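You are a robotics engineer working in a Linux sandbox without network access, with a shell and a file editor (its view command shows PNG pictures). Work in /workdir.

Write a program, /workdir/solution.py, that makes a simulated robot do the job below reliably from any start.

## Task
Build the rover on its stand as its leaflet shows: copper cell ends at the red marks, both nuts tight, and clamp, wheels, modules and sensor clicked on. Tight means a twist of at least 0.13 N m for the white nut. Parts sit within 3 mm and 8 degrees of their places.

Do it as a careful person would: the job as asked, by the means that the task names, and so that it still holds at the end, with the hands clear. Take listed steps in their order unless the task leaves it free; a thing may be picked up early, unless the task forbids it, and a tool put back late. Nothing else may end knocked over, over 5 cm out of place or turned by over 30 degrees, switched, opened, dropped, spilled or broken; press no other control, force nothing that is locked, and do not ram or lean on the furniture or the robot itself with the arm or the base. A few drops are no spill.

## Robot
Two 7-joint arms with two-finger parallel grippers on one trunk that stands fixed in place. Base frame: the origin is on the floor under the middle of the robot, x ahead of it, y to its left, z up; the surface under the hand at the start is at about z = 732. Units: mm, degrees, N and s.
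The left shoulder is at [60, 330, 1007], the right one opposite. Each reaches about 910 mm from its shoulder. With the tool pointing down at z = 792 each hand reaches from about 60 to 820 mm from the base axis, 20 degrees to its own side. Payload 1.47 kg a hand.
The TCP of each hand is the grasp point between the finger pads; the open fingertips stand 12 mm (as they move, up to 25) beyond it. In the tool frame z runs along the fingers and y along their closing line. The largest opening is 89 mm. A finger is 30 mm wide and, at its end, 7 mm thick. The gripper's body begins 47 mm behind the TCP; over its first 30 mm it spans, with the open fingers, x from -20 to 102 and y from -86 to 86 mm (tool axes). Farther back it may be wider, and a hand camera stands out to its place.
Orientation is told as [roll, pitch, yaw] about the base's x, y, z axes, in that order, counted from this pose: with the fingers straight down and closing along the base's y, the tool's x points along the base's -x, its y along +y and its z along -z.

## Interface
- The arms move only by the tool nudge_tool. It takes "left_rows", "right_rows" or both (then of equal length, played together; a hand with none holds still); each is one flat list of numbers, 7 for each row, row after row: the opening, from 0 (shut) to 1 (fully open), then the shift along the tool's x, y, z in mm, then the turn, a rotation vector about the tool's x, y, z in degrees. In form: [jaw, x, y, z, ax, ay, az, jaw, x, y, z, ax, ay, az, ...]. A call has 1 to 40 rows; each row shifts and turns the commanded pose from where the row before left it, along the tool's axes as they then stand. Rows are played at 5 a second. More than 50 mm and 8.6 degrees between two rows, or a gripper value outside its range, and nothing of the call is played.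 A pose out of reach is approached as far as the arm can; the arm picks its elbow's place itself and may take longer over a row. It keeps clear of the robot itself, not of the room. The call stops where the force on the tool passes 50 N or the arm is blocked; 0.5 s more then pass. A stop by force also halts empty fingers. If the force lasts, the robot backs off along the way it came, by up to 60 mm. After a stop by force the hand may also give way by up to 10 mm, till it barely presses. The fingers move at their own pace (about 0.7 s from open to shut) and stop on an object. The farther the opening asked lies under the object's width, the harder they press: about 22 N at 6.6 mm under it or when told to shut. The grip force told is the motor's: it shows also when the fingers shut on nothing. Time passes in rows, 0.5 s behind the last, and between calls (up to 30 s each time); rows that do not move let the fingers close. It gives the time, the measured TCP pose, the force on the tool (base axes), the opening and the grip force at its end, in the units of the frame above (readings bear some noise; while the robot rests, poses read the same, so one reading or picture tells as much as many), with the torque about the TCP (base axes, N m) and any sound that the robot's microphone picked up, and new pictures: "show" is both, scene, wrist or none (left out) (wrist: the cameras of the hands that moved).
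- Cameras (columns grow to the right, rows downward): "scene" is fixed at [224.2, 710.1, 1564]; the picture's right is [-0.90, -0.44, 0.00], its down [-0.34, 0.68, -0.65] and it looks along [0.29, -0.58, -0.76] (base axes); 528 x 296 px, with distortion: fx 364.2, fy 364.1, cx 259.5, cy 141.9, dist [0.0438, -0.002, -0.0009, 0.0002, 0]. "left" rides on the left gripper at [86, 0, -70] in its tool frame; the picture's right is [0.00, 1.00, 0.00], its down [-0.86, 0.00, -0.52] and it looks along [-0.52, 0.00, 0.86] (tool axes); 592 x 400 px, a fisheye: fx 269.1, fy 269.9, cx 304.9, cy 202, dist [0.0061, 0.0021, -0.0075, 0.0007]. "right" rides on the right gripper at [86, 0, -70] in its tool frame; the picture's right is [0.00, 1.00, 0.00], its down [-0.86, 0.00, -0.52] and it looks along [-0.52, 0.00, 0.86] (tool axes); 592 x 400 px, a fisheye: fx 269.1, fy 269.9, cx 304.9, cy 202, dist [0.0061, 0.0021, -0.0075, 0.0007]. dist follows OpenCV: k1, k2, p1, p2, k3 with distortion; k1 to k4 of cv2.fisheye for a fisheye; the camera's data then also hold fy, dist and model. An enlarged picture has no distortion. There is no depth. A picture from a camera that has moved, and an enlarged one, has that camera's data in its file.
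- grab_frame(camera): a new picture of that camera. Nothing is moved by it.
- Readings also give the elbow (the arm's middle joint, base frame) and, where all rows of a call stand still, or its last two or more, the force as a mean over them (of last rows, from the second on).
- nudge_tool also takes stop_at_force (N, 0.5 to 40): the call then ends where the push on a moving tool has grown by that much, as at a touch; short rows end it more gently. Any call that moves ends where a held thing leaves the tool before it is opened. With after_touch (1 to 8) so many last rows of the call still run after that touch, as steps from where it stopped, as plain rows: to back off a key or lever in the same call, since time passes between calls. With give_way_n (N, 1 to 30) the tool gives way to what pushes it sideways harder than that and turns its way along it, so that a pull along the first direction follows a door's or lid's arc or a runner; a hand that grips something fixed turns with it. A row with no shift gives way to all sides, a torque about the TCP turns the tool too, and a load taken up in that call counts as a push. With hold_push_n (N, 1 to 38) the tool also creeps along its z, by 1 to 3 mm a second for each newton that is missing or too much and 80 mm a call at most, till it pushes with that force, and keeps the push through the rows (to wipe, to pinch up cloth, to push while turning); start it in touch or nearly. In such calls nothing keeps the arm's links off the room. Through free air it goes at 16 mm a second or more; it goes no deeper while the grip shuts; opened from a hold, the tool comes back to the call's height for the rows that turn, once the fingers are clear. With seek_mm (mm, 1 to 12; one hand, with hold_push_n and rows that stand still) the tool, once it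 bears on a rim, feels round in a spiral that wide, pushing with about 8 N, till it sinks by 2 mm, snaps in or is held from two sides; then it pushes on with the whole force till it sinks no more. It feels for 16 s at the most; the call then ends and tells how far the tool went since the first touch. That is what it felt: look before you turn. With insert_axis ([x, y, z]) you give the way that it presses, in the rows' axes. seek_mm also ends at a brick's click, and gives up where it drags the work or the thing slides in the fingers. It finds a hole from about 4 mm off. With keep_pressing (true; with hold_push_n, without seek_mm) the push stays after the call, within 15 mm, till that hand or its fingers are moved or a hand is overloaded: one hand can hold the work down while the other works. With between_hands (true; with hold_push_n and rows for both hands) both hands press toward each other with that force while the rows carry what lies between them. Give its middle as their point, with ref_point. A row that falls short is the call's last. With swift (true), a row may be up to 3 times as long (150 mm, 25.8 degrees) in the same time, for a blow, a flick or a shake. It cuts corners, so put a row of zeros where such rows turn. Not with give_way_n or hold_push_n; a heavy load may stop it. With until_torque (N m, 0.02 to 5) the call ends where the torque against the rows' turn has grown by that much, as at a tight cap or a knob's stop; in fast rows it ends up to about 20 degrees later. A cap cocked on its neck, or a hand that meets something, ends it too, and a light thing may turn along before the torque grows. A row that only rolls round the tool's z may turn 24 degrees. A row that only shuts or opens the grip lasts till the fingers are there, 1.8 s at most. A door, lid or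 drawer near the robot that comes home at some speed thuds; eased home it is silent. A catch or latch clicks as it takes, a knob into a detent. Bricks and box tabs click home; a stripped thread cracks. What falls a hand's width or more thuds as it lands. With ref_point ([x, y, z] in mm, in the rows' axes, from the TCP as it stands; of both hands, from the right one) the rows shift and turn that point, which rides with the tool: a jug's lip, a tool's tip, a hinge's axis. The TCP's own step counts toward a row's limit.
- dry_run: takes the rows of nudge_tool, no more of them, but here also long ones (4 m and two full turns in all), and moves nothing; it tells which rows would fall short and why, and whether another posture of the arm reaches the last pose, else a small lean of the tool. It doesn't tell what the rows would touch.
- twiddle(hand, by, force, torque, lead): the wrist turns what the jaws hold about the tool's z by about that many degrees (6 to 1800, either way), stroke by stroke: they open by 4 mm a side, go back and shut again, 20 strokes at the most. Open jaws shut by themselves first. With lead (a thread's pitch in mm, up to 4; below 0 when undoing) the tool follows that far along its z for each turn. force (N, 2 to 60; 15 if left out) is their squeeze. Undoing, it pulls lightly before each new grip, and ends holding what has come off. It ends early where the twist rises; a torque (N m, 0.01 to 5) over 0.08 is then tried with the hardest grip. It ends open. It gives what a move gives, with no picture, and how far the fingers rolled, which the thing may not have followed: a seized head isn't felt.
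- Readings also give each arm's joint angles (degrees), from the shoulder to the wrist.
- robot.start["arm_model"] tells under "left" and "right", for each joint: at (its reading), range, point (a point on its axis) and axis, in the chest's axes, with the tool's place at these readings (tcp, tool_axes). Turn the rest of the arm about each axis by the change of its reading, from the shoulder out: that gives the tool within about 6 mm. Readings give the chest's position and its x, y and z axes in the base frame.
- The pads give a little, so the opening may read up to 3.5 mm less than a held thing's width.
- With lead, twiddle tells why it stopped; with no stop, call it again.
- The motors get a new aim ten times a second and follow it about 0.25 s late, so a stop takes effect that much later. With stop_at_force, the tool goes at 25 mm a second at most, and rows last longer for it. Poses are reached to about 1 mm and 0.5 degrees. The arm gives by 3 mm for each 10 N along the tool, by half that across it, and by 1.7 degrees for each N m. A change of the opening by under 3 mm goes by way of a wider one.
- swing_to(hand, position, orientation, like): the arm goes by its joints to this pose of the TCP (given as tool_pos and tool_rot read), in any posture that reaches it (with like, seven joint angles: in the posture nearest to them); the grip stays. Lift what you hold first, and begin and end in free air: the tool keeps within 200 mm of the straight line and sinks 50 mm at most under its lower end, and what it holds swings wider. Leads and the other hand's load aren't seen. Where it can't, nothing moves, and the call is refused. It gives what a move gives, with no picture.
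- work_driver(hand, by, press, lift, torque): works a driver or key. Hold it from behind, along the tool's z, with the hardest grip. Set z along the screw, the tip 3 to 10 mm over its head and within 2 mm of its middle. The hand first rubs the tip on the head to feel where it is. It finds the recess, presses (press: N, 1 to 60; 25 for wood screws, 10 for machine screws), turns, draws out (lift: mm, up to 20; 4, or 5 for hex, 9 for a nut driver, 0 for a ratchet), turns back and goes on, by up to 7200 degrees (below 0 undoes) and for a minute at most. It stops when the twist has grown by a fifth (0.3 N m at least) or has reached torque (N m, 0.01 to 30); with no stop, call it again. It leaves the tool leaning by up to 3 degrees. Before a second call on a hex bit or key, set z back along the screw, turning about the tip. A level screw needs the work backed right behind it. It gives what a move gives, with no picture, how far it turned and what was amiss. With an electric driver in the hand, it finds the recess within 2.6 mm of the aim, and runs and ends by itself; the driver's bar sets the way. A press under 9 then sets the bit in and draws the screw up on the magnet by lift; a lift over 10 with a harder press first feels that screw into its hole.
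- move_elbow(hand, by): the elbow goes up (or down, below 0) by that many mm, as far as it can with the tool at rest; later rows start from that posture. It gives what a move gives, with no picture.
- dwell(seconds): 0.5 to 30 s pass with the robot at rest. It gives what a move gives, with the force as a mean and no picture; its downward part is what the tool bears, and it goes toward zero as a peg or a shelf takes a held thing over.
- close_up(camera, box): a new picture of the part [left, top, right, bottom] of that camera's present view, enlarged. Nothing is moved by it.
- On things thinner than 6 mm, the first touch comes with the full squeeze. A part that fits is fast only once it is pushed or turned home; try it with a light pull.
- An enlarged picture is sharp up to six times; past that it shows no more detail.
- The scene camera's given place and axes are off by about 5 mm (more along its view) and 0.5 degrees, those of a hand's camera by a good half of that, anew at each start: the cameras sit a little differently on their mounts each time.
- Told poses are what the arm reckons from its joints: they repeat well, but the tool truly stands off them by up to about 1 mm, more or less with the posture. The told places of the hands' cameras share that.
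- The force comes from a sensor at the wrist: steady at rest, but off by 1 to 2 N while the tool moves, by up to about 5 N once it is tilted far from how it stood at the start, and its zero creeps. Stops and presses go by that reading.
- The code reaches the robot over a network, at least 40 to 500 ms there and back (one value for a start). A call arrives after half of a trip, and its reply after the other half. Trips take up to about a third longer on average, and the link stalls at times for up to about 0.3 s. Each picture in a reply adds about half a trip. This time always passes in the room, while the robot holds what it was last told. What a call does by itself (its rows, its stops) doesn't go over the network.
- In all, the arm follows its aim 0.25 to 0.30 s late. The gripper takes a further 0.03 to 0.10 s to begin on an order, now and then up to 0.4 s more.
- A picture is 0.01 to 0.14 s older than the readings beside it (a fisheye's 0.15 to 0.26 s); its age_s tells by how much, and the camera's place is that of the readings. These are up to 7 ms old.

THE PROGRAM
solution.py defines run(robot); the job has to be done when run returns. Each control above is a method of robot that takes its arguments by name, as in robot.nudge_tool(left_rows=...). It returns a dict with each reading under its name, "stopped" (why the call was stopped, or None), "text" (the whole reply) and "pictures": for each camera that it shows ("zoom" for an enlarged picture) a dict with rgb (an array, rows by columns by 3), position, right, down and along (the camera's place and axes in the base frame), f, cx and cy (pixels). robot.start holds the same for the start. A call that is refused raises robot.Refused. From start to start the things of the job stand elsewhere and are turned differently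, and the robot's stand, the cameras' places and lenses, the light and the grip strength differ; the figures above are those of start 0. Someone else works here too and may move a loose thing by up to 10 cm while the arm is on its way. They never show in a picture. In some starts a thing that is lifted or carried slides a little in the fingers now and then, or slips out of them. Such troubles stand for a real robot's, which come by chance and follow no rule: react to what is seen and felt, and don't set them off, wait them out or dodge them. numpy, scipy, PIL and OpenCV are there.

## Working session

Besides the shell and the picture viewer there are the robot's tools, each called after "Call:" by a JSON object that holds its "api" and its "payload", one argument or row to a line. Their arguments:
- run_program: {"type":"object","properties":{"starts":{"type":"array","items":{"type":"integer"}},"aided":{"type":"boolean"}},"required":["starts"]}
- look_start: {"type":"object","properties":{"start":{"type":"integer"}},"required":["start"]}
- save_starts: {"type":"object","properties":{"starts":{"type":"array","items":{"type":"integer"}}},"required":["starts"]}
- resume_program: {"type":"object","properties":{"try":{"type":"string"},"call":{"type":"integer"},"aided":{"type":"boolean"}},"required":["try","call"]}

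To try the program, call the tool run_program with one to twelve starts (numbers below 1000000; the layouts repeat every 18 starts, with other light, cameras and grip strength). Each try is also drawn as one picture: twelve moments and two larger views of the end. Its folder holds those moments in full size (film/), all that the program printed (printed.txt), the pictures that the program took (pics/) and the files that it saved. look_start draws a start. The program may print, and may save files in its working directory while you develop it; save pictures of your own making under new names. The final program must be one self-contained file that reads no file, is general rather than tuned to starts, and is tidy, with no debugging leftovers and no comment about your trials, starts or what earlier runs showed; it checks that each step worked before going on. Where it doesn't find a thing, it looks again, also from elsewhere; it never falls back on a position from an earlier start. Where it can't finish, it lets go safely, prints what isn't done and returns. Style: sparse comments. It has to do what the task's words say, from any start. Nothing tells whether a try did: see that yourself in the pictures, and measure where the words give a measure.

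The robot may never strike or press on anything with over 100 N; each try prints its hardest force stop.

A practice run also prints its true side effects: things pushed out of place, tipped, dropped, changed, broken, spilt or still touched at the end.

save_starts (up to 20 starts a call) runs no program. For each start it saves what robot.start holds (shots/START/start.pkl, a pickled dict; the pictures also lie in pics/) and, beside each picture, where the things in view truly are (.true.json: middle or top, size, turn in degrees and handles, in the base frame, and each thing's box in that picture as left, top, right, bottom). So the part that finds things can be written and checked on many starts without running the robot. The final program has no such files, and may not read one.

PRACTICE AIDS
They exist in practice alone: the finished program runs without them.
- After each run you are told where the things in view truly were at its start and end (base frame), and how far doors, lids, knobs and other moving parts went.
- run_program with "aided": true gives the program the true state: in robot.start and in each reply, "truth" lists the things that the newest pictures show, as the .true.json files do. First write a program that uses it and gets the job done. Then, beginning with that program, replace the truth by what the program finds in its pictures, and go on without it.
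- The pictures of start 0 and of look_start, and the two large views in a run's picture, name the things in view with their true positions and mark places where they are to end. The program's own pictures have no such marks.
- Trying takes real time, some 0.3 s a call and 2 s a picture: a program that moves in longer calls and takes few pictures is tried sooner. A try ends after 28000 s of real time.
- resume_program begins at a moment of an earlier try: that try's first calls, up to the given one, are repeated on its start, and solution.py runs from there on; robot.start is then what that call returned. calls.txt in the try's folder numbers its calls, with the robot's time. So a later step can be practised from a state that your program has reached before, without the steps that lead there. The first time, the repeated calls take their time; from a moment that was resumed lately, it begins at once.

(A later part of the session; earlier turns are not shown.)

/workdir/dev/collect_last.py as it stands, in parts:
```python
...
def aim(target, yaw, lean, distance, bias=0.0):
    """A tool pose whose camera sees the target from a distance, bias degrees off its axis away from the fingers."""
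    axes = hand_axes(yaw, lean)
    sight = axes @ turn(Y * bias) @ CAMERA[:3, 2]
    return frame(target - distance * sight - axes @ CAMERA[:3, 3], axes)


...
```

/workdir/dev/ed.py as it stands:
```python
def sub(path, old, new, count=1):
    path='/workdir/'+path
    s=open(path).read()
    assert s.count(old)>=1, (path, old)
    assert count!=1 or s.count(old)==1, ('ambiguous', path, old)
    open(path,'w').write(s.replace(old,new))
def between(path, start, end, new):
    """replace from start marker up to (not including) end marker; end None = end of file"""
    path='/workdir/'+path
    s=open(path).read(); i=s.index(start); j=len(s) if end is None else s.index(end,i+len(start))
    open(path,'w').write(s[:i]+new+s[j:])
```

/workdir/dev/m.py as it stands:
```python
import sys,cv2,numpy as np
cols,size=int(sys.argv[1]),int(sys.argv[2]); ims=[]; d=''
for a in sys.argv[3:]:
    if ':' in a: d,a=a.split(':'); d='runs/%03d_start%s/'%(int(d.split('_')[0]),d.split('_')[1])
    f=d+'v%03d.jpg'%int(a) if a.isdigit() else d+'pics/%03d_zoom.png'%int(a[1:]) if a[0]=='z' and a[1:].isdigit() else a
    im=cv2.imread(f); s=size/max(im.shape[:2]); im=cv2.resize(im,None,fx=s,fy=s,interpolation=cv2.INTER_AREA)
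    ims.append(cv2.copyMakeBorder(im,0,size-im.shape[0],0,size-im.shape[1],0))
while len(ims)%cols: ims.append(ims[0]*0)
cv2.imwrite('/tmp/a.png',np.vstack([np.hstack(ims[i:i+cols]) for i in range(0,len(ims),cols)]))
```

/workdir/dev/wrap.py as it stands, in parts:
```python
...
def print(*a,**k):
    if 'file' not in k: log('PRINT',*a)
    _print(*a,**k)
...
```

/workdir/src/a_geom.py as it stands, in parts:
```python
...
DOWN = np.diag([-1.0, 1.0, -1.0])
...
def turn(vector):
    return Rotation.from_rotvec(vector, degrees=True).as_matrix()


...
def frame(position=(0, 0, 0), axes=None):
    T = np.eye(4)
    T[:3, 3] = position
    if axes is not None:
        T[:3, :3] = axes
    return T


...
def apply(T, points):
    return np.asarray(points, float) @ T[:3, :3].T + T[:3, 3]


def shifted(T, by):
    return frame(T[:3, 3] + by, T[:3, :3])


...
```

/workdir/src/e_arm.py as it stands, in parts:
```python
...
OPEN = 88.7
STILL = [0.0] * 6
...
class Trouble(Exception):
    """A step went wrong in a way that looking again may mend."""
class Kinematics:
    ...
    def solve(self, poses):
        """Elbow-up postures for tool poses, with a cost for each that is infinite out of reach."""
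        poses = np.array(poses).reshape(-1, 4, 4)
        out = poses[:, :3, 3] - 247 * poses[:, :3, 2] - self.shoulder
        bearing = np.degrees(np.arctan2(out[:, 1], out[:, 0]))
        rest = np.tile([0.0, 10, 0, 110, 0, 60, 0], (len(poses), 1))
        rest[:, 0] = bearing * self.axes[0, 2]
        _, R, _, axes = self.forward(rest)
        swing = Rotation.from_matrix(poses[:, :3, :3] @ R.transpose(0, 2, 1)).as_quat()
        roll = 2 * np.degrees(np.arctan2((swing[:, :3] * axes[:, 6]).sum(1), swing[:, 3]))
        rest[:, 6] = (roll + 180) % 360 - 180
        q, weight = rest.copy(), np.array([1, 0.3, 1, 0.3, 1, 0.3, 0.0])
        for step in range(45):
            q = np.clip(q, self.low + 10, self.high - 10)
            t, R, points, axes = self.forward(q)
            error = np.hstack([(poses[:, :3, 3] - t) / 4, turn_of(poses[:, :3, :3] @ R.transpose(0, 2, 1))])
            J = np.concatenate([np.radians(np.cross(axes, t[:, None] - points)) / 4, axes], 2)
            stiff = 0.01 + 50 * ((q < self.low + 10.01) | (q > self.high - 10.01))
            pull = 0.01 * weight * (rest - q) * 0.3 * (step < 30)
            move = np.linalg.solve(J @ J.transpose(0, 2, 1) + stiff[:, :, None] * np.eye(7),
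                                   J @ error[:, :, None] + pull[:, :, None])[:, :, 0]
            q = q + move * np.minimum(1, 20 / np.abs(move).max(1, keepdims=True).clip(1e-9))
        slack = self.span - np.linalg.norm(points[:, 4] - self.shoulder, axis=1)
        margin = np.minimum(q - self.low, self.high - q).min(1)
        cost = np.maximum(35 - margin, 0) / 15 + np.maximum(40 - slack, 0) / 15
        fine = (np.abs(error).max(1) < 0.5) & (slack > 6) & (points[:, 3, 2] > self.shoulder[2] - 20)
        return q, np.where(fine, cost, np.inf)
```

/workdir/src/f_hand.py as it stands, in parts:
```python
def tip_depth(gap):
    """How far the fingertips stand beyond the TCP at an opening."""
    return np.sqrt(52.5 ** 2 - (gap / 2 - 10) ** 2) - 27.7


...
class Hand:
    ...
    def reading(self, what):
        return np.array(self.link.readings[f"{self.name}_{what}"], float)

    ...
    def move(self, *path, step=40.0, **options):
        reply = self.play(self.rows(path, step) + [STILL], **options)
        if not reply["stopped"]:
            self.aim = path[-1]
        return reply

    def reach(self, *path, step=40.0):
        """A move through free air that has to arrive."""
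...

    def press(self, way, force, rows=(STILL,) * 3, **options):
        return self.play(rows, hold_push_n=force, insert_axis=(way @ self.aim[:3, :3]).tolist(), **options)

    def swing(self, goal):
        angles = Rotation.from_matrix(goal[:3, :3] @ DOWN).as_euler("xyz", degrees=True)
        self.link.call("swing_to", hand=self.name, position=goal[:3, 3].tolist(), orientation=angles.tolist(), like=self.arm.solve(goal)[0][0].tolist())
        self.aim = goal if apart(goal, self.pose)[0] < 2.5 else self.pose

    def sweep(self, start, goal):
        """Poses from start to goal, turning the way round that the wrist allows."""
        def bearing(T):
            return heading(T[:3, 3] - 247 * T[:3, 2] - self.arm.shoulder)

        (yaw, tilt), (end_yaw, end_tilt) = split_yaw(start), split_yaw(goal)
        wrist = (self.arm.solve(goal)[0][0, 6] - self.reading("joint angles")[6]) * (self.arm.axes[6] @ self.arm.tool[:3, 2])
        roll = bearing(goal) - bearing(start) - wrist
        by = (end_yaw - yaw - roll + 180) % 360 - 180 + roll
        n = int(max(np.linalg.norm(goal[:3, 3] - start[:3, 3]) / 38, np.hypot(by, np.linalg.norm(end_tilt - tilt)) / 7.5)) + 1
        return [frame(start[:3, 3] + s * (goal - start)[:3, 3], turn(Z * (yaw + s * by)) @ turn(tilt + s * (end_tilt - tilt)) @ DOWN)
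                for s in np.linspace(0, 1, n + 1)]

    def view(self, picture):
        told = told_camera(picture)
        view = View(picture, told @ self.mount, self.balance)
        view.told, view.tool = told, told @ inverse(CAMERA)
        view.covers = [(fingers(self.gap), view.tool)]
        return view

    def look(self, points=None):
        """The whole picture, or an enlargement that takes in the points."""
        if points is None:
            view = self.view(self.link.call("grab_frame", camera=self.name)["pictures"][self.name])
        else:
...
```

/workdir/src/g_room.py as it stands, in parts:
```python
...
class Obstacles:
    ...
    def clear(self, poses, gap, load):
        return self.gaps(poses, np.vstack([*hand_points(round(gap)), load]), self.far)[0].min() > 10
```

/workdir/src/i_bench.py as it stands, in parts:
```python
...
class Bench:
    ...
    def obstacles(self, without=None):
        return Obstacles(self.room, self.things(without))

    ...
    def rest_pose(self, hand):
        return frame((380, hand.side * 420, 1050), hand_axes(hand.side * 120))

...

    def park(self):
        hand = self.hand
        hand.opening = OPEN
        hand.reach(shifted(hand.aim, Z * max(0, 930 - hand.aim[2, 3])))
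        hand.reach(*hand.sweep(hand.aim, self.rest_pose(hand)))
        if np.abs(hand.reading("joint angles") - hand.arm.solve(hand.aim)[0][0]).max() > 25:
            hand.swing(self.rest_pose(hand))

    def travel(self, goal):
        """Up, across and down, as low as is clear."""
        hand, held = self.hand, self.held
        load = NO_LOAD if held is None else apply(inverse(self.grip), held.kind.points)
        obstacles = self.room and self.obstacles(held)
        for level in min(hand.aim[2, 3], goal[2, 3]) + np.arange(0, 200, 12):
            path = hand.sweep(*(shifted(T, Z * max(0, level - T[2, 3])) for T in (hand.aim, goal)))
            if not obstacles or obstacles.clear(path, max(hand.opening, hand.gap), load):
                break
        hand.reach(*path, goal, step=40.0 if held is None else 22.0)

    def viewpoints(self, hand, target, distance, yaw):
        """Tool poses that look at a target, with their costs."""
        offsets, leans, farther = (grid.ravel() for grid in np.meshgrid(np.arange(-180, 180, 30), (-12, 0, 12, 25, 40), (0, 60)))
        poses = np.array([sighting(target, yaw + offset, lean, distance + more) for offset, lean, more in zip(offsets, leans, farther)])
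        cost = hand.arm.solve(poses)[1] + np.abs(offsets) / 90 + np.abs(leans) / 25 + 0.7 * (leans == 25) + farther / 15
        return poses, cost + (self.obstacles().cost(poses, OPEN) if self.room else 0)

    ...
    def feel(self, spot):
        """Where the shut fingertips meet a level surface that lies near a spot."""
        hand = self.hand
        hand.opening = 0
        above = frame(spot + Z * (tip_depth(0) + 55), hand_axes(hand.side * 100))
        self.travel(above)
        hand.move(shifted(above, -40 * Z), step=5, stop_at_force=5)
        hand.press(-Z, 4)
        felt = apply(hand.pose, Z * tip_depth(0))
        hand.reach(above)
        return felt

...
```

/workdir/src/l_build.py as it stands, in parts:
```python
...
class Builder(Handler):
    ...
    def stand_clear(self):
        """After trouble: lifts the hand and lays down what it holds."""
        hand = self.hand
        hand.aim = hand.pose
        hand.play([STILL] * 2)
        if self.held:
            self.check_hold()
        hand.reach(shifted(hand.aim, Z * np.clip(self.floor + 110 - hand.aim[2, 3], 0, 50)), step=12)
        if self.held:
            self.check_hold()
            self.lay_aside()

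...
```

Call:
{"api": "run_program", "payload": {
  "starts": [8,3,13,14]
}}

```text
start 8: the program ran to its end; ended at 217 s after 104 calls; force stops 0; side effects: none; picture: runs/013_start8/film.png
truly, at the start (base frame, mm): gear motor middle [724.0, 160.0, 749.0], turned -177.0 degrees; gear motor middle [704.0, 211.0, 749.0], turned 9.0 degrees; battery holder middle [457.0, -5.0, 739.0], turned -30.0 degrees; dry cell middle [471.0, -77.0, 744.0], turned -90.0 degrees; dry cell middle [423.0, -102.0, 739.0], turned 114.0 degrees; dry cell middle [471.0, -153.0, 744.0], turned -90.0 degrees; dry cell middle [471.0, -193.0, 744.0], turned -90.0 degrees; deck board middle [742.0, 44.0, 744.0], turned -96.0 degrees; motor clamp middle [644.0, 102.0, 736.0], turned -173.0 degrees; rover wheel middle [473.0, 176.0, 740.0], turned -97.0 degrees; rover wheel middle [570.0, 193.0, 740.0], turned 136.0 degrees; white nut middle [542.0, -248.0, 739.0], turned 39.0 degrees; white nut middle [454.0, -253.0, 739.0], turned -43.0 degrees; driver module middle [643.0, -191.0, 742.0], turned 74.0 degrees; controller module middle [658.0, -263.0, 739.0], turned -145.0 degrees; range sensor middle [708.0, -199.0, 746.0], turned -20.0 degrees
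truly, at the end (base frame, mm): gear motor middle [724.0, 160.0, 749.0], turned -177.0 degrees; gear motor middle [704.0, 211.0, 749.0], turned 9.0 degrees; battery holder middle [457.0, -5.0, 739.0], turned -30.0 degrees; dry cell middle [471.0, -77.0, 744.0], turned -90.0 degrees; dry cell middle [423.0, -102.0, 739.0], turned 114.0 degrees; dry cell middle [471.0, -153.0, 744.0], turned -90.0 degrees; dry cell middle [471.0, -193.0, 744.0], turned -90.0 degrees; deck board middle [742.0, 44.0, 744.0], turned -96.0 degrees; motor clamp middle [644.0, 102.0, 736.0], turned -173.0 degrees; rover wheel middle [473.0, 176.0, 740.0], turned -97.0 degrees; rover wheel middle [570.0, 193.0, 740.0], turned 136.0 degrees; white nut middle [542.0, -248.0, 739.0], turned 39.0 degrees; white nut middle [454.0, -253.0, 739.0], turned -43.0 degrees; driver module middle [643.0, -191.0, 742.0], turned 74.0 degrees; controller module middle [658.0, -263.0, 739.0], turned -145.0 degrees; range sensor middle [708.0, -199.0, 746.0], turned -20.0 degrees
left motor: the motor has shifted
left motor: the fingers did not close on the motor
left motor: the motor has shifted
left motor: the fingers did not close on the motor
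left motor: the motor has shifted
left motor: the fingers did not close on the motor
left motor: the motor has shifted
Stopped, as the motor has shifted. Not done: left motor, right motor, clamp, left wheel, right wheel, holder, cell 1, cell 2, cell 3, cell 4, deck, rear nut, front nut, driver, controller, sensor
t 215.9 calls 104 cpu 22

start 3: the program ran to its end; ended at 279 s after 121 calls; force stops 0; side effects: none; picture: runs/013_start3/film.png
truly, at the start (base frame, mm): gear motor middle [551.0, 219.0, 749.0], turned -123.0 degrees; gear motor middle [582.0, 131.0, 749.0], turned 154.0 degrees; battery holder middle [395.0, 62.0, 739.0], turned 124.0 degrees; dry cell middle [321.0, -18.0, 739.0], turned 92.0 degrees; dry cell middle [385.0, -30.0, 746.0], turned -160.0 degrees; dry cell middle [360.0, -83.0, 744.0], turned -109.0 degrees; dry cell middle [367.0, -153.0, 745.0], turned 17.0 degrees; deck board middle [640.0, -17.0, 747.0], turned -96.0 degrees; motor clamp middle [410.0, 143.0, 736.0], turned -101.0 degrees; rover wheel middle [344.0, 246.0, 740.0], turned -19.0 degrees; rover wheel middle [463.0, 216.0, 740.0], turned -129.0 degrees; white nut middle [441.0, -189.0, 739.0], turned 87.0 degrees; white nut middle [482.0, -274.0, 739.0], turned -117.0 degrees; driver module middle [507.0, -146.0, 742.0], turned -157.0 degrees; controller module middle [494.0, -230.0, 739.0], turned 94.0 degrees; range sensor middle [548.0, -198.0, 746.0], turned 8.0 degrees
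truly, at the end (base frame, mm): gear motor middle [551.0, 219.0, 749.0], turned -123.0 degrees; gear motor middle [582.0, 131.0, 749.0], turned 154.0 degrees; battery holder middle [395.0, 62.0, 739.0], turned 124.0 degrees; dry cell middle [321.0, -18.0, 739.0], turned 92.0 degrees; dry cell middle [385.0, -30.0, 746.0], turned -160.0 degrees; dry cell middle [360.0, -83.0, 744.0], turned -109.0 degrees; dry cell middle [367.0, -153.0, 745.0], turned 17.0 degrees; deck board middle [640.0, -17.0, 747.0], turned -96.0 degrees; motor clamp middle [410.0, 143.0, 736.0], turned -101.0 degrees; rover wheel middle [463.0, 216.0, 740.0], turned -129.0 degrees; white nut middle [441.0, -189.0, 739.0], turned 87.0 degrees; white nut middle [482.0, -274.0, 739.0], turned -117.0 degrees; driver module middle [507.0, -146.0, 742.0], turned -157.0 degrees; controller module middle [494.0, -230.0, 739.0], turned 94.0 degrees; range sensor middle [548.0, -198.0, 746.0], turned 8.0 degrees; rover chassis middle [501.0, 0.0, 773.0], turned -90.0 degrees
left motor: the fingers did not close on the motor
left motor: the motor has shifted
left motor: the fingers did not close on the motor
left motor: the motor has shifted
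left motor: the fingers did not close on the motor
left motor: the fingers did not close on the motor
left motor: the motor has shifted
Stopped, as the motor has shifted. Not done: left motor, right motor, clamp, left wheel, right wheel, holder, cell 1, cell 2, cell 3, cell 4, deck, rear nut, front nut, driver, controller, sensor
t 279.2 calls 121 cpu 25

start 13: the program ran to its end; ended at 199 s after 112 calls; force stops 0; side effects: none; picture: runs/013_start13/film.png
truly, at the start (base frame, mm): gear motor middle [600.0, 177.0, 749.0], turned -64.0 degrees; gear motor middle [621.0, 92.0, 749.0], turned -27.0 degrees; battery holder middle [358.0, 75.0, 739.0], turned 65.0 degrees; dry cell middle [371.0, -77.0, 744.0], turned -90.0 degrees; dry cell middle [423.0, -160.0, 739.0], turned -3.0 degrees; dry cell middle [371.0, -153.0, 744.0], turned -90.0 degrees; dry cell middle [395.0, -272.0, 739.0], turned 48.0 degrees; deck board middle [596.0, -47.0, 745.0], turned -85.0 degrees; motor clamp middle [430.0, 73.0, 736.0], turned -7.0 degrees; rover wheel middle [353.0, 196.0, 740.0], turned 37.0 degrees; rover wheel middle [516.0, 200.0, 740.0], turned 97.0 degrees; white nut middle [307.0, -248.0, 739.0], turned -114.0 degrees; white nut middle [527.0, -354.0, 737.0], turned -172.0 degrees; driver module middle [625.0, -197.0, 742.0], turned 68.0 degrees; controller module middle [570.0, -184.0, 739.0], turned -20.0 degrees; range sensor middle [653.0, -256.0, 746.0], turned -40.0 degrees
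truly, at the end (base frame, mm): gear motor middle [653.0, 161.0, 749.0], turned -70.0 degrees; gear motor middle [621.0, 92.0, 749.0], turned -27.0 degrees; battery holder middle [358.0, 75.0, 739.0], turned 65.0 degrees; dry cell middle [371.0, -77.0, 744.0], turned -90.0 degrees; dry cell middle [423.0, -160.0, 739.0], turned -3.0 degrees; dry cell middle [371.0, -153.0, 744.0], turned -90.0 degrees; dry cell middle [395.0, -272.0, 739.0], turned 48.0 degrees; deck board middle [596.0, -47.0, 745.0], turned -85.0 degrees; motor clamp middle [430.0, 73.0, 736.0], turned -7.0 degrees; rover wheel middle [353.0, 196.0, 740.0], turned 37.0 degrees; rover wheel middle [516.0, 200.0, 740.0], turned 97.0 degrees; white nut middle [307.0, -248.0, 739.0], turned -114.0 degrees; white nut middle [527.0, -354.0, 737.0], turned -172.0 degrees; driver module middle [625.0, -197.0, 742.0], turned 68.0 degrees; controller module middle [570.0, -184.0, 739.0], turned -20.0 degrees; range sensor middle [653.0, -256.0, 746.0], turned -40.0 degrees
left motor: the motor cannot be taken where it lies
left motor: the motor is not where it was
left motor: the motor has shifted
left motor: the fingers did not close on the motor
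left motor: the fingers did not close on the motor
left motor: the motor has shifted
left motor: the fingers did not close on the motor
Stopped, as the fingers did not close on the motor. Not done: left motor, right motor, clamp, left wheel, right wheel, holder, cell 1, cell 2, cell 3, cell 4, deck, rear nut, front nut, driver, controller, sensor
t 198.8 calls 112 cpu 31

start 14: the program ran to its end; ended at 181 s after 89 calls; force stops 0; side effects: none; picture: runs/013_start14/film.png
truly, at the start (base frame, mm): gear motor middle [468.0, 20.0, 749.0], turned -68.0 degrees; gear motor middle [659.0, 214.0, 749.0], turned 12.0 degrees; battery holder middle [689.0, 129.0, 739.0], turned -13.0 degrees; dry cell middle [471.0, -77.0, 744.0], turned -90.0 degrees; dry cell middle [471.0, -117.0, 744.0], turned -90.0 degrees; dry cell middle [415.0, -189.0, 739.0], turned -108.0 degrees; dry cell middle [496.0, -276.0, 739.0], turned -124.0 degrees; deck board middle [741.0, -148.0, 743.0], turned -93.0 degrees; motor clamp middle [533.0, 15.0, 736.0], turned 9.0 degrees; rover wheel middle [480.0, 147.0, 740.0], turned -10.0 degrees; rover wheel middle [569.0, 159.0, 740.0], turned 91.0 degrees; white nut middle [465.0, -326.0, 739.0], turned 128.0 degrees; white nut middle [511.0, -333.0, 738.0], turned -42.0 degrees; driver module middle [580.0, -236.0, 742.0], turned 142.0 degrees; controller module middle [730.0, -305.0, 739.0], turned -48.0 degrees; range sensor middle [579.0, -181.0, 746.0], turned -93.0 degrees
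truly, at the end (base frame, mm): gear motor middle [471.0, 17.0, 749.0], turned -66.0 degrees; gear motor middle [659.0, 214.0, 749.0], turned 12.0 degrees; battery holder middle [689.0, 129.0, 739.0], turned -13.0 degrees; dry cell middle [471.0, -77.0, 744.0], turned -90.0 degrees; dry cell middle [471.0, -117.0, 744.0], turned -90.0 degrees; dry cell middle [415.0, -189.0, 739.0], turned -108.0 degrees; dry cell middle [496.0, -276.0, 739.0], turned -124.0 degrees; deck board middle [741.0, -148.0, 743.0], turned -93.0 degrees; motor clamp middle [533.0, 15.0, 736.0], turned 9.0 degrees; rover wheel middle [480.0, 147.0, 740.0], turned -10.0 degrees; rover wheel middle [569.0, 159.0, 740.0], turned 91.0 degrees; white nut middle [465.0, -326.0, 739.0], turned 128.0 degrees; white nut middle [511.0, -333.0, 738.0], turned -42.0 degrees; driver module middle [580.0, -236.0, 742.0], turned 142.0 degrees; controller module middle [730.0, -305.0, 739.0], turned -48.0 degrees; range sensor middle [579.0, -181.0, 746.0], turned -93.0 degrees
left motor: the fingers did not close on the motor
left motor: the motor has shifted
left motor: the right hand did not arrive (None)
left motor: the right hand did not arrive (None)
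left motor: the right hand did not arrive (None)
left motor: the right hand did not arrive (None)
left motor: the right hand did not arrive (None)
Stopped, as the right hand did not arrive (None). Not done: left motor, right motor, clamp, left wheel, right wheel, holder, cell 1, cell 2, cell 3, cell 4, deck, rear nut, front nut, driver, controller, sensor
t 180.8 calls 89 cpu 18
```

```bash
cd /workdir; cut -c1-200 runs/013_start8/log.txt | head -30; grep -A3 REACH runs/013_start14/log.txt | head -8 | cut -c1-300;  python3 dev/m.py 3 400 13_8:1 2 3 4 13_13:1 2
```

```text
   2.5    #1 swing hand=left [ 380.1  419.9 1050. ] F [0.1 0.  0. ] gap 88.7 | 
   5.4    #2 swing hand=right [ 380.3 -419.9 1050.3] F [ 0.4 -0.2  0. ] gap 88.7 | 
  36.6    #17 nudge stop_=5 [603.2 -72.7 796.5] F [0.5 0.  0.1] gap 0.0 | 
  38.1    #18 nudge hold_=4 [602.3 -72.6 791.4] F [0.6 0.1 0.2] gap 0.0 | 
  39.6 bearings right mount [ 0.08  7.06 -7.13  0.04 -0.02 -0.02] chassis [600.7  -50.26 766.88] [  0.05   0.08 -90.07] [1.01 1.   0.96]
  88.1    #42 nudge stop_=5 [606.3 -77.9 802.8] F [0.1 0.4 0.1] gap 0.0 | 
  89.7    #43 nudge hold_=4 [606.4 -78.1 796.6] F [0.  0.2 0.4] gap 0.0 | 
  91.2 bearings left mount [ 0.37 12.24 -6.25 -0.15  0.01  0.02] chassis [599.81 -48.87 772.65] [ -0.05   0.11 -90.01] [1.04 1.   0.93]
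 108.0 search [('deck', 740, 45, 760), ('wheel', 570, 193, 755), ('wheel', 470, 177, 755), ('motor', 704, 213, 763), ('motor', 722, 161, 763), ('holder', 454, 1, 754), ('cell', 472, -193, 757), ('cell
 108.0 ===== left motor #52 cpu 9 rss 338
 115.7 inspect motor [723.28 160.54 763.13] up [0. 0. 1.] moved [1.6 2. ] [0.67, 0.65] v001
 115.7 PICK #54 motor left cost 5.0 w 64 open 77 lean -25 ('to', 50, array([560., 115., 757.]))
 119.5 confirm [0. 0. 0. 0. 0. 0.] [0.67, 0.65, 0.26] v002
 119.5 PRINT left motor: the motor has shifted
 127.2 inspect motor [721.41 163.11 761.74] up [-0.01  0.01  1.  ] moved [3.3 0.5] [0.68, 0.6] v003
 127.2 PICK #60 motor left cost 5.0 w 64 open 77 lean -25 ('to', 50, array([560., 115., 757.]))
 131.4 confirm [-1.51 -5.4   1.33 -0.34 -0.31 -0.53] [0.68, 0.42, 0.4] v004
 136.4    #64 nudge stop_=5 [723.5 177.5 773.5] F [-0.1  0.2  0.4] gap 76.8 | 
 139.4 PRINT left motor: the fingers did not close on the motor
 147.2 inspect motor [723.19 160.68 763.14] up [-0.  0.  1.] moved [7.8 0.3] [0.67, 0.65] v005
 147.2 PICK #70 motor left cost 5.0 w 64 open 77 lean -25 ('to', 50, array([560., 115., 757.]))
 151.8 confirm [0. 0. 0. 0. 0. 0.] [0.67, 0.65, 0.26] v006
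 151.8 PRINT left motor: the motor has shifted
 159.8 inspect motor [720.88 163.3  763.09] up [0. 0. 1.] moved [3.5 0.1] [0.66, 0.62] v007
 159.8 PICK #76 motor left cost 5.0 w 64 open 77 lean -25 ('to', 50, array([560., 115., 757.]))
 164.0 confirm [-2.01 -5.01 -0.02 -0.03  0.05 -0.37] [0.66, 0.42, 0.4] v008
 168.8    #80 nudge stop_=5 [723.3 177.3 773.3] F [-0.3  0.4  0.7] gap 76.8 | 
 172.2 PRINT left motor: the fingers did not close on the motor
 179.7 inspect motor [723.15 160.77 763.17] up [-0.  0.  1.] moved [7.6 0.4] [0.67, 0.67] v009
 179.7 PICK #86 motor left cost 5.0 w 64 open 77 lean -25 ('to', 50, array([560., 115., 757.]))
 163.4 REACH [ -4.73   0.54 -12.63 -12.17 -11.61 138.24] [461.16  13.67 815.68] [  19.9   77.8   76.4   51.4  108.2  -94.3 -175.9] (array([[  48.36,   15.95,   -7.8 ,  132.14,  -15.61,   13.33, -148.39]]), array([0.56]))  of reach, approached as far as the arm can: row 1 (row 1: joint 6, 7 at its en
right joints allow a turn about the tool's z of: [360.0, 0.0]
chest position: [-0.1, -0.2, 1007.0]
chest axes: [[1.0, 0.0, 0.0], [0.0, 1.0, 0.0], [0.0, 0.0, 1.0]]
--
 166.9 REACH [ 2.7   0.8   5.18 -0.11  0.49 -0.05] [465.89  13.13 854.69] [  19.2   75.6   77.1   52.9  109.1  -95.5 -175. ] (array([[ 42.21,  23.33,  -0.95, 104.21,  -3.19,  58.79, -22.06]]), array([0.]))  of reach, approached as far as the arm can: row 1 (row 1: joint 6, 7 at its end (1 is at the 
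right joints allow a turn about the tool's z of: [360.0, 0.0]
chest position: [-0.1, -0.2, 1007.0]
```

View /tmp/a.png

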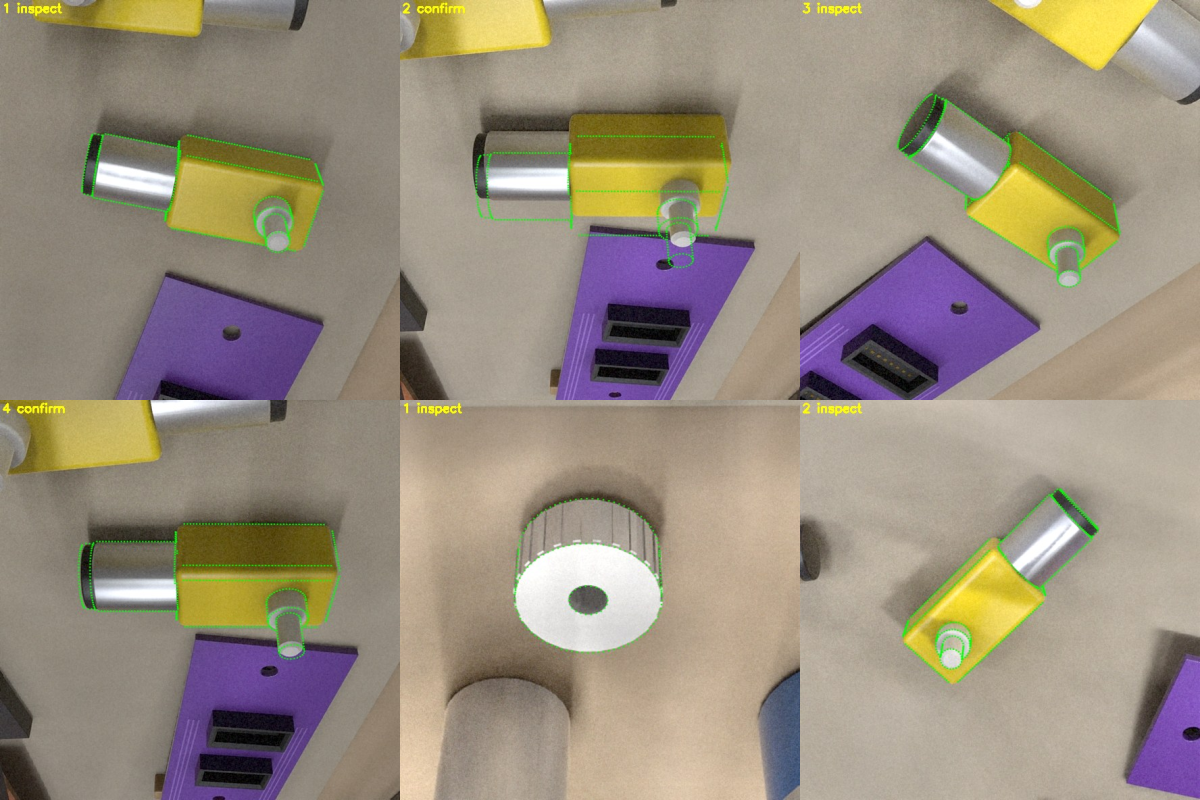

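```bash
cd /workdir; cut -c1-420 runs/013_start14/log.txt | grep -v "^chest\|^right joints" | sed -n '9,22p'; python3 - <<'EOF'
import pickle
s=pickle.load(open('/workdir/shots/14/start.pkl','rb'))
print(s.keys()); print(s['arm_model']['right']['range'])
EOF
cat runs/013_start14/calls.txt | sed -n '62,75p'
```

```text
 100.5 search [('deck', 738, -147, 758), ('wheel', 570, 161, 753), ('wheel', 480, 149, 753), ('motor', 660, 217, 761), ('motor', 466, 21, 761), ('holder', 690, 131, 752), ('cell', 498, -273, 755), ('cell', 418, -185, 755), ('cell', 466, -75, 755), ('cell', 466, -115, 755), ('driver', 578, -235, 755), ('controller', 728, -303, 752), ('nut', 464, -323, 752), ('nut', 510, -333, 752), ('sensor', 580, -175, 759), ('clamp'
 115.0 inspect nut [ 510.68 -332.9   751.06] up [0.   0.23 0.97] moved [ 2.2 13.5] [0.56, 0.86] v001
 115.0 ===== left motor #57 cpu 9 rss 338
 120.6 inspect motor [466.96  20.53 761.17] up [-0. -0.  1.] moved [1.1 5.5] [0.67, 0.65] v002
 120.6 PICK #59 motor right cost 5.3 w 64 open 77 lean -20 ('to', 55, array([476.,  23., 755.]))
 129.2 confirm [ 0.31 -4.7  -0.12 -0.04  0.03 -0.64] [0.66, 0.38, 0.45] v003
 133.7    #63 nudge stop_=5 [455.   14.8 770.9] F [-0.1  0.5  0.5] gap 76.9 | 
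 136.1 PRINT left motor: the fingers did not close on the motor
 143.1 inspect motor [470.82  16.82 759.57] up [-0.   -0.02  1.  ] moved [8.1 3.3] [0.67, 0.55] v004
 143.1 PICK #69 motor right cost 5.9 w 64 open 77 lean 45 ('to', -29, array([478., -10., 755.]))
 150.0 confirm [0. 0. 0. 0. 0. 0.] [0.67, 0.55, 0.22] v005
 150.0 PRINT left motor: the motor has shifted
 157.7 inspect motor [469.91  17.33 761.21] up [-0.  0.  1.] moved [1.9 1.3] [0.68, 0.68] v006
 157.7 PICK #75 motor right cost 5.6 w 64 open 77 lean -20 ('to', 55, array([476.,  23., 755.]))
dict_keys(['stopped', 'text', 'time_s', 'left_tool_pos', 'left_tool_rot', 'left_force', 'left_ft_torque', 'left_finger_gap', 'left_grasp_force', 'left_joint angles', 'left_elbow', 'right_tool_pos', 'right_tool_rot', 'right_force', 'right_ft_torque', 'right_finger_gap', 'right_grasp_force', 'right_joint angles', 'right_elbow', 'chest position', 'chest axes', 'pictures', 'arm_model'])
[[-175.0, 175.0], [-116.0, 118.0], [-175.0, 175.0], [-3.0, 181.0], [-175.0, 175.0], [-95.0, 178.0], [-175.0, 175.0]]
62 130.9 s nudge_tool
63 133.7 s nudge_tool
64 134.8 s nudge_tool
65 136.1 s nudge_tool
66 137.2 s nudge_tool
67 139.2 s nudge_tool
68 143.1 s nudge_tool
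69 143.4 s close_up
70 150.0 s nudge_tool
71 150.3 s close_up
72 151.7 s nudge_tool
73 153.5 s nudge_tool
74 157.7 s nudge_tool
75 158.0 s close_up
```

```bash
cd /workdir; python3 - <<'EOF'
exec(open('/workdir/dev/ed.py').read())
sub('src/e_arm.py','''np.maximum(40 - slack, 0) / 15
        fine = (np.abs(error).max(1) < 0.5) & (slack > 6) &''','''np.maximum(40 - slack, 0) / 15 + np.maximum(32 - q[:, 5], 0) / 10
        fine = (np.abs(error).max(1) < 0.5) & (slack > 6) & (q[:, 5] > 18) &''')
sub('src/e_arm.py','''with a cost for each that is infinite out of reach."""''','''with a cost for each that is infinite out of reach or with the wrist straight."""''')
between('src/f_hand.py','        n = int(max(np.linalg.norm(goal[:3, 3] - start[:3, 3]) / 38','    def view(','''        n = int(max(np.linalg.norm(goal[:3, 3] - start[:3, 3]) / 38, np.hypot(by, np.linalg.norm(end_tilt - tilt)) / 7.5)) + 1

        def path(righting):
            return [frame(start[:3, 3] + s * (goal - start)[:3, 3],
                          turn(Z * (yaw + s * by)) @ turn((tilt + s * (end_tilt - tilt)) * (1 - righting * np.sin(np.pi * s))) @ DOWN)
                    for s in np.linspace(0, 1, n + 1)]

        return min(map(path, (0, 0.5, 1)), key=lambda poses: np.isinf(self.arm.solve(poses[::2])[1]).sum()) if checked else path(0)

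    @property
    def contorted(self):
        """Whether the arm has left the posture that the plans assume."""
        return np.abs(self.reading("joint angles") - self.arm.solve(self.pose)[0][0]).max() > 80

''')
sub('src/f_hand.py','''    def sweep(self, start, goal):
        """Poses from start to goal, turning the way round that the wrist allows."""''','''    def sweep(self, start, goal, checked=True):
        """Poses from start to goal, turning the way round that the wrist allows, and more upright on the way if need be."""''')
sub('src/f_hand.py','rows=(STILL,) * 3','rows=(STILL,) * 5')
sub('src/i_bench.py','''            path = hand.sweep(*(shifted(T, Z * max(0, level - T[2, 3])) for T in (hand.aim, goal)))
            if not obstacles or obstacles.clear(path, max(hand.opening, hand.gap), load):
                break
''','''            ends = [shifted(T, Z * max(0, level - T[2, 3])) for T in (hand.aim, goal)]
            if all(not obstacles or obstacles.clear(path := hand.sweep(*ends, checked), max(hand.opening, hand.gap), load) for checked in (False, True)):
                break
''')
between('src/i_bench.py','        obstacles = self.room and self.obstacles(held)','    def viewpoints','''        obstacles, path = self.room and self.obstacles(held), hand.sweep(hand.aim, goal)
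        for level in min(hand.aim[2, 3], goal[2, 3]) + np.arange(0, 200, 12):
            rise = np.linspace(max(0, level - hand.aim[2, 3]), max(0, level - goal[2, 3]), len(path))
            raised = [shifted(pose, Z * by) for pose, by in zip(path, rise)]
            if not obstacles or obstacles.clear(raised, max(hand.opening, hand.gap), load):
                break
        hand.reach(*raised, goal, step=40.0 if held is None else 22.0)

''')
sub('src/f_hand.py','def sweep(self, start, goal, checked=True):','def sweep(self, start, goal):')
sub('src/f_hand.py',' if checked else path(0)','')
sub('src/i_bench.py','''        hand.move(shifted(above, -40 * Z), step=5, stop_at_force=5)
        hand.press(-Z, 4)
        felt = apply(hand.pose, Z * tip_depth(0))
        hand.reach(above)
''','''        hand.move(shifted(above, -40 * Z), step=10)
        touched = hand.move(shifted(above, -72 * Z), step=2, stop_at_force=3)["stopped"]
        hand.press(-Z, 4)
        felt = apply(hand.pose, Z * tip_depth(0))
        hand.reach(above)
        if not touched:
            raise Trouble(f"the {hand.name} hand did not feel the chassis")
''')
between('src/i_bench.py','    def park(self):','    def travel(','''    def park(self):
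        hand, rest = self.hand, self.rest_pose(self.hand)
        hand.opening = hand.opening if self.held else OPEN
        hand.move(shifted(hand.aim, Z * max(0, (1000 if hand.contorted else 930) - hand.aim[2, 3])))
        if not hand.contorted:
            hand.move(*hand.sweep(hand.aim, rest))
        if np.abs(hand.reading("joint angles") - hand.arm.solve(rest)[0][0]).max() > 25:
            hand.swing(rest)

''')
sub('src/l_build.py','''        hand.reach(shifted(hand.aim, Z * np.clip(self.floor + 110 - hand.aim[2, 3], 0, 50)), step=12)
''','''        hand.move(shifted(hand.aim, Z * np.clip(self.floor + 110 - hand.aim[2, 3], 0, 50)), step=12)
        if hand.contorted:
            self.park()
''')
EOF
python3 dev/t11.py 14 15 | cut -c1-400; dev/mk.sh full
```

```text
start 14 [602.09 -49.33 759.09] 16
   [l 4.9 45>-30 by 18]; left mo l0.0; [l 5.1 60>-15 by 271]; right m l0.0; [l 4.7 0>0 by 73]; clamp l0.0; [l 4.2 -30>60 by 9]; left wh l0.0; [l 4.4 -30>60 by 60]; right w l0.0; holder l0.4; cell 1 l0.1; cell 2 l0.4; cell 3 r1.1; cell 4 r0.7; deck r1.3; rear nu r0.3; front n r0.6; driver r0.8; control r1.0; [r 3.2 0>0 by 76]; sensor r0.0 8.9s
start 15 [651.41  49.97 757.47] 16
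   [l 6.5 -10>65 by 77]; left mo l0.0; [l 6.6 -20>55 by 193]; right m l0.0; clamp l0.5; [l 4.8 -30>60 by 52]; left wh l0.4; [ASIDE holder l 1.7 0>0 by 28]; [l 4.3 60>-30 by 26]; right w l0.0; holder l2.5; cell 1 l0.0; cell 2 l0.0; cell 3 l0.1; cell 4 r0.8; [l 7.3 30>30 by 346]; deck l0.0; rear nu l0.3; front n r0.8; driver r1.2; control r1.4; sensor r0.5 10.7s
2044 solution.py
```

Call:
{"api": "run_program", "payload": {
  "starts": [8,3,13,14]
}}

```text
start 8: the program ran to its end; ended at 1047 s after 482 calls; force stops 0; side effects: rv wheel0 is still touched; picture: runs/014_start8/film.png
truly, at the start (base frame, mm): gear motor middle [724.0, 160.0, 749.0], turned -177.0 degrees; gear motor middle [704.0, 211.0, 749.0], turned 9.0 degrees; battery holder middle [457.0, -5.0, 739.0], turned -30.0 degrees; dry cell middle [471.0, -77.0, 744.0], turned -90.0 degrees; dry cell middle [423.0, -102.0, 739.0], turned 114.0 degrees; dry cell middle [471.0, -153.0, 744.0], turned -90.0 degrees; dry cell middle [471.0, -193.0, 744.0], turned -90.0 degrees; deck board middle [742.0, 44.0, 744.0], turned -96.0 degrees; motor clamp middle [644.0, 102.0, 736.0], turned -173.0 degrees; rover wheel middle [473.0, 176.0, 740.0], turned -97.0 degrees; rover wheel middle [570.0, 193.0, 740.0], turned 136.0 degrees; white nut middle [542.0, -248.0, 739.0], turned 39.0 degrees; white nut middle [454.0, -253.0, 739.0], turned -43.0 degrees; driver module middle [643.0, -191.0, 742.0], turned 74.0 degrees; controller module middle [658.0, -263.0, 739.0], turned -145.0 degrees; range sensor middle [708.0, -199.0, 746.0], turned -20.0 degrees
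truly, at the end (base frame, mm): gear motor middle [643.0, 0.0, 769.0], turned -92.0 degrees; gear motor middle [571.0, 1.0, 778.0], turned -91.0 degrees; battery holder middle [457.0, -5.0, 739.0], turned -30.0 degrees; dry cell middle [471.0, -77.0, 744.0], turned -90.0 degrees; dry cell middle [423.0, -102.0, 739.0], turned 114.0 degrees; dry cell middle [471.0, -153.0, 744.0], turned -90.0 degrees; dry cell middle [471.0, -193.0, 744.0], turned -90.0 degrees; deck board middle [742.0, 44.0, 744.0], turned -96.0 degrees; motor clamp middle [603.0, 1.0, 788.0], turned -91.0 degrees; rover wheel middle [530.0, 22.0, 769.0], turned 90.0 degrees; rover wheel middle [658.0, 20.0, 769.0], turned -92.0 degrees; white nut middle [542.0, -248.0, 739.0], turned 39.0 degrees; white nut middle [454.0, -253.0, 739.0], turned -43.0 degrees; driver module middle [643.0, -191.0, 742.0], turned 74.0 degrees; controller module middle [658.0, -263.0, 739.0], turned -145.0 degrees; range sensor middle [708.0, -199.0, 746.0], turned -20.0 degrees
left motor: the motor is not where it was
right wheel: the left hand did not arrive (None)
right wheel: the right wheel did not go on
right wheel: the right wheel did not go on
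right wheel: the right wheel did not go on
right wheel: the right wheel did not go on
right wheel: the right wheel did not go on
right wheel: the right wheel did not go on
Stopped, as the right wheel did not go on. Not done: right wheel, holder, cell 1, cell 2, cell 3, cell 4, deck, rear nut, front nut, driver, controller, sensor
t 1046.8 calls 482 cpu 52

start 3: the program ran to its end; ended at 698 s after 376 calls; force stops 0; side effects: none; picture: runs/014_start3/film.png
truly, at the start (base frame, mm): gear motor middle [551.0, 219.0, 749.0], turned -123.0 degrees; gear motor middle [582.0, 131.0, 749.0], turned 154.0 degrees; battery holder middle [395.0, 62.0, 739.0], turned 124.0 degrees; dry cell middle [321.0, -18.0, 739.0], turned 92.0 degrees; dry cell middle [385.0, -30.0, 746.0], turned -160.0 degrees; dry cell middle [360.0, -83.0, 744.0], turned -109.0 degrees; dry cell middle [367.0, -153.0, 745.0], turned 17.0 degrees; deck board middle [640.0, -17.0, 747.0], turned -96.0 degrees; motor clamp middle [410.0, 143.0, 736.0], turned -101.0 degrees; rover wheel middle [344.0, 246.0, 740.0], turned -19.0 degrees; rover wheel middle [463.0, 216.0, 740.0], turned -129.0 degrees; white nut middle [441.0, -189.0, 739.0], turned 87.0 degrees; white nut middle [482.0, -274.0, 739.0], turned -117.0 degrees; driver module middle [507.0, -146.0, 742.0], turned -157.0 degrees; controller module middle [494.0, -230.0, 739.0], turned 94.0 degrees; range sensor middle [548.0, -198.0, 746.0], turned 8.0 degrees
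truly, at the end (base frame, mm): gear motor middle [470.0, 52.0, 778.0], turned -91.0 degrees; gear motor middle [543.0, 51.0, 769.0], turned -91.0 degrees; battery holder middle [541.0, 201.0, 739.0], turned -180.0 degrees; dry cell middle [321.0, -18.0, 739.0], turned 92.0 degrees; dry cell middle [385.0, -30.0, 746.0], turned -160.0 degrees; dry cell middle [360.0, -83.0, 744.0], turned -109.0 degrees; dry cell middle [367.0, -153.0, 745.0], turned 17.0 degrees; deck board middle [640.0, -17.0, 747.0], turned -96.0 degrees; motor clamp middle [503.0, 51.0, 788.0], turned 89.0 degrees; rover wheel middle [442.0, 201.0, 759.0], turned -120.0 degrees; rover wheel middle [558.0, 71.0, 769.0], turned 89.0 degrees; white nut middle [441.0, -189.0, 739.0], turned 87.0 degrees; white nut middle [482.0, -274.0, 739.0], turned -117.0 degrees; driver module middle [507.0, -146.0, 742.0], turned -157.0 degrees; controller module middle [494.0, -230.0, 739.0], turned 94.0 degrees; range sensor middle [548.0, -198.0, 746.0], turned 8.0 degrees
right wheel: the wheel has slid in the fingers
right wheel: the right wheel did not go on
right wheel: the right wheel did not go on
right wheel: the wheel is not where it was
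right wheel: the wheel is not where it was
right wheel: the wheel is not where it was
right wheel: the wheel is not where it was
Stopped, as the wheel is not where it was. Not done: right wheel, holder, cell 1, cell 2, cell 3, cell 4, deck, rear nut, front nut, driver, controller, sensor
t 697.4 calls 376 cpu 53

start 13: the program ran to its end; ended at 850 s after 466 calls; force stops 0; side effects: rv wheel0 is still touched; picture: runs/014_start13/film.png
truly, at the start (base frame, mm): gear motor middle [600.0, 177.0, 749.0], turned -64.0 degrees; gear motor middle [621.0, 92.0, 749.0], turned -27.0 degrees; battery holder middle [358.0, 75.0, 739.0], turned 65.0 degrees; dry cell middle [371.0, -77.0, 744.0], turned -90.0 degrees; dry cell middle [423.0, -160.0, 739.0], turned -3.0 degrees; dry cell middle [371.0, -153.0, 744.0], turned -90.0 degrees; dry cell middle [395.0, -272.0, 739.0], turned 48.0 degrees; deck board middle [596.0, -47.0, 745.0], turned -85.0 degrees; motor clamp middle [430.0, 73.0, 736.0], turned -7.0 degrees; rover wheel middle [353.0, 196.0, 740.0], turned 37.0 degrees; rover wheel middle [516.0, 200.0, 740.0], turned 97.0 degrees; white nut middle [307.0, -248.0, 739.0], turned -114.0 degrees; white nut middle [527.0, -354.0, 737.0], turned -172.0 degrees; driver module middle [625.0, -197.0, 742.0], turned 68.0 degrees; controller module middle [570.0, -184.0, 739.0], turned -20.0 degrees; range sensor middle [653.0, -256.0, 746.0], turned -40.0 degrees
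truly, at the end (base frame, mm): gear motor middle [471.0, 1.0, 778.0], turned -91.0 degrees; gear motor middle [543.0, 0.0, 769.0], turned -92.0 degrees; battery holder middle [358.0, 75.0, 739.0], turned 65.0 degrees; dry cell middle [371.0, -77.0, 744.0], turned -90.0 degrees; dry cell middle [423.0, -160.0, 739.0], turned -3.0 degrees; dry cell middle [371.0, -153.0, 744.0], turned -90.0 degrees; dry cell middle [395.0, -272.0, 739.0], turned 48.0 degrees; deck board middle [602.0, 151.0, 737.0], turned -150.0 degrees; motor clamp middle [503.0, 1.0, 788.0], turned -91.0 degrees; rover wheel middle [430.0, 22.0, 769.0], turned -91.0 degrees; rover wheel middle [559.0, 20.0, 769.0], turned -92.0 degrees; white nut middle [307.0, -248.0, 739.0], turned -114.0 degrees; white nut middle [527.0, -354.0, 737.0], turned -172.0 degrees; driver module middle [625.0, -197.0, 742.0], turned 68.0 degrees; controller module middle [570.0, -184.0, 739.0], turned -20.0 degrees; range sensor middle [653.0, -256.0, 746.0], turned -40.0 degrees
right wheel: the right wheel did not go on
right wheel: the left hand did not arrive (None)
right wheel: the left hand did not arrive (None)
right wheel: the left hand did not arrive (None)
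right wheel: the right wheel did not go on
right wheel: the wheel is not where it was
right wheel: the right wheel did not go on
Stopped, as the right wheel did not go on. Not done: right wheel, holder, cell 1, cell 2, cell 3, cell 4, deck, rear nut, front nut, driver, controller, sensor
t 849.9 calls 466 cpu 48

start 14: the program ran to its end; ended at 893 s after 438 calls; force stops 0; side effects: rv wheel0 is still touched; picture: runs/014_start14/film.png
truly, at the start (base frame, mm): gear motor middle [468.0, 20.0, 749.0], turned -68.0 degrees; gear motor middle [659.0, 214.0, 749.0], turned 12.0 degrees; battery holder middle [689.0, 129.0, 739.0], turned -13.0 degrees; dry cell middle [471.0, -77.0, 744.0], turned -90.0 degrees; dry cell middle [471.0, -117.0, 744.0], turned -90.0 degrees; dry cell middle [415.0, -189.0, 739.0], turned -108.0 degrees; dry cell middle [496.0, -276.0, 739.0], turned -124.0 degrees; deck board middle [741.0, -148.0, 743.0], turned -93.0 degrees; motor clamp middle [533.0, 15.0, 736.0], turned 9.0 degrees; rover wheel middle [480.0, 147.0, 740.0], turned -10.0 degrees; rover wheel middle [569.0, 159.0, 740.0], turned 91.0 degrees; white nut middle [465.0, -326.0, 739.0], turned 128.0 degrees; white nut middle [511.0, -333.0, 738.0], turned -42.0 degrees; driver module middle [580.0, -236.0, 742.0], turned 142.0 degrees; controller module middle [730.0, -305.0, 739.0], turned -48.0 degrees; range sensor middle [579.0, -181.0, 746.0], turned -93.0 degrees
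truly, at the end (base frame, mm): gear motor middle [643.0, 1.0, 769.0], turned -91.0 degrees; gear motor middle [571.0, 0.0, 778.0], turned -90.0 degrees; battery holder middle [689.0, 129.0, 739.0], turned -13.0 degrees; dry cell middle [471.0, -77.0, 744.0], turned -90.0 degrees; dry cell middle [471.0, -117.0, 744.0], turned -90.0 degrees; dry cell middle [415.0, -189.0, 739.0], turned -108.0 degrees; dry cell middle [496.0, -276.0, 739.0], turned -124.0 degrees; deck board middle [741.0, -148.0, 743.0], turned -93.0 degrees; motor clamp middle [603.0, 1.0, 788.0], turned 87.0 degrees; rover wheel middle [531.0, 21.0, 770.0], turned -89.0 degrees; rover wheel middle [658.0, 20.0, 769.0], turned 89.0 degrees; white nut middle [465.0, -326.0, 739.0], turned 128.0 degrees; white nut middle [479.0, -363.0, 737.0], turned -49.0 degrees; driver module middle [580.0, -236.0, 742.0], turned 142.0 degrees; controller module middle [730.0, -305.0, 739.0], turned -48.0 degrees; range sensor middle [579.0, -181.0, 746.0], turned -93.0 degrees
right wheel: the wheel has slid in the fingers
right wheel: the left hand did not arrive (None)
right wheel: the wheel has slid in the fingers
right wheel: the right wheel did not go on
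right wheel: the wheel has slid in the fingers
right wheel: the right wheel did not go on
right wheel: the right wheel did not go on
Stopped, as the right wheel did not go on. Not done: right wheel, holder, cell 1, cell 2, cell 3, cell 4, deck, rear nut, front nut, driver, controller, sensor
t 892.6 calls 438 cpu 44
```

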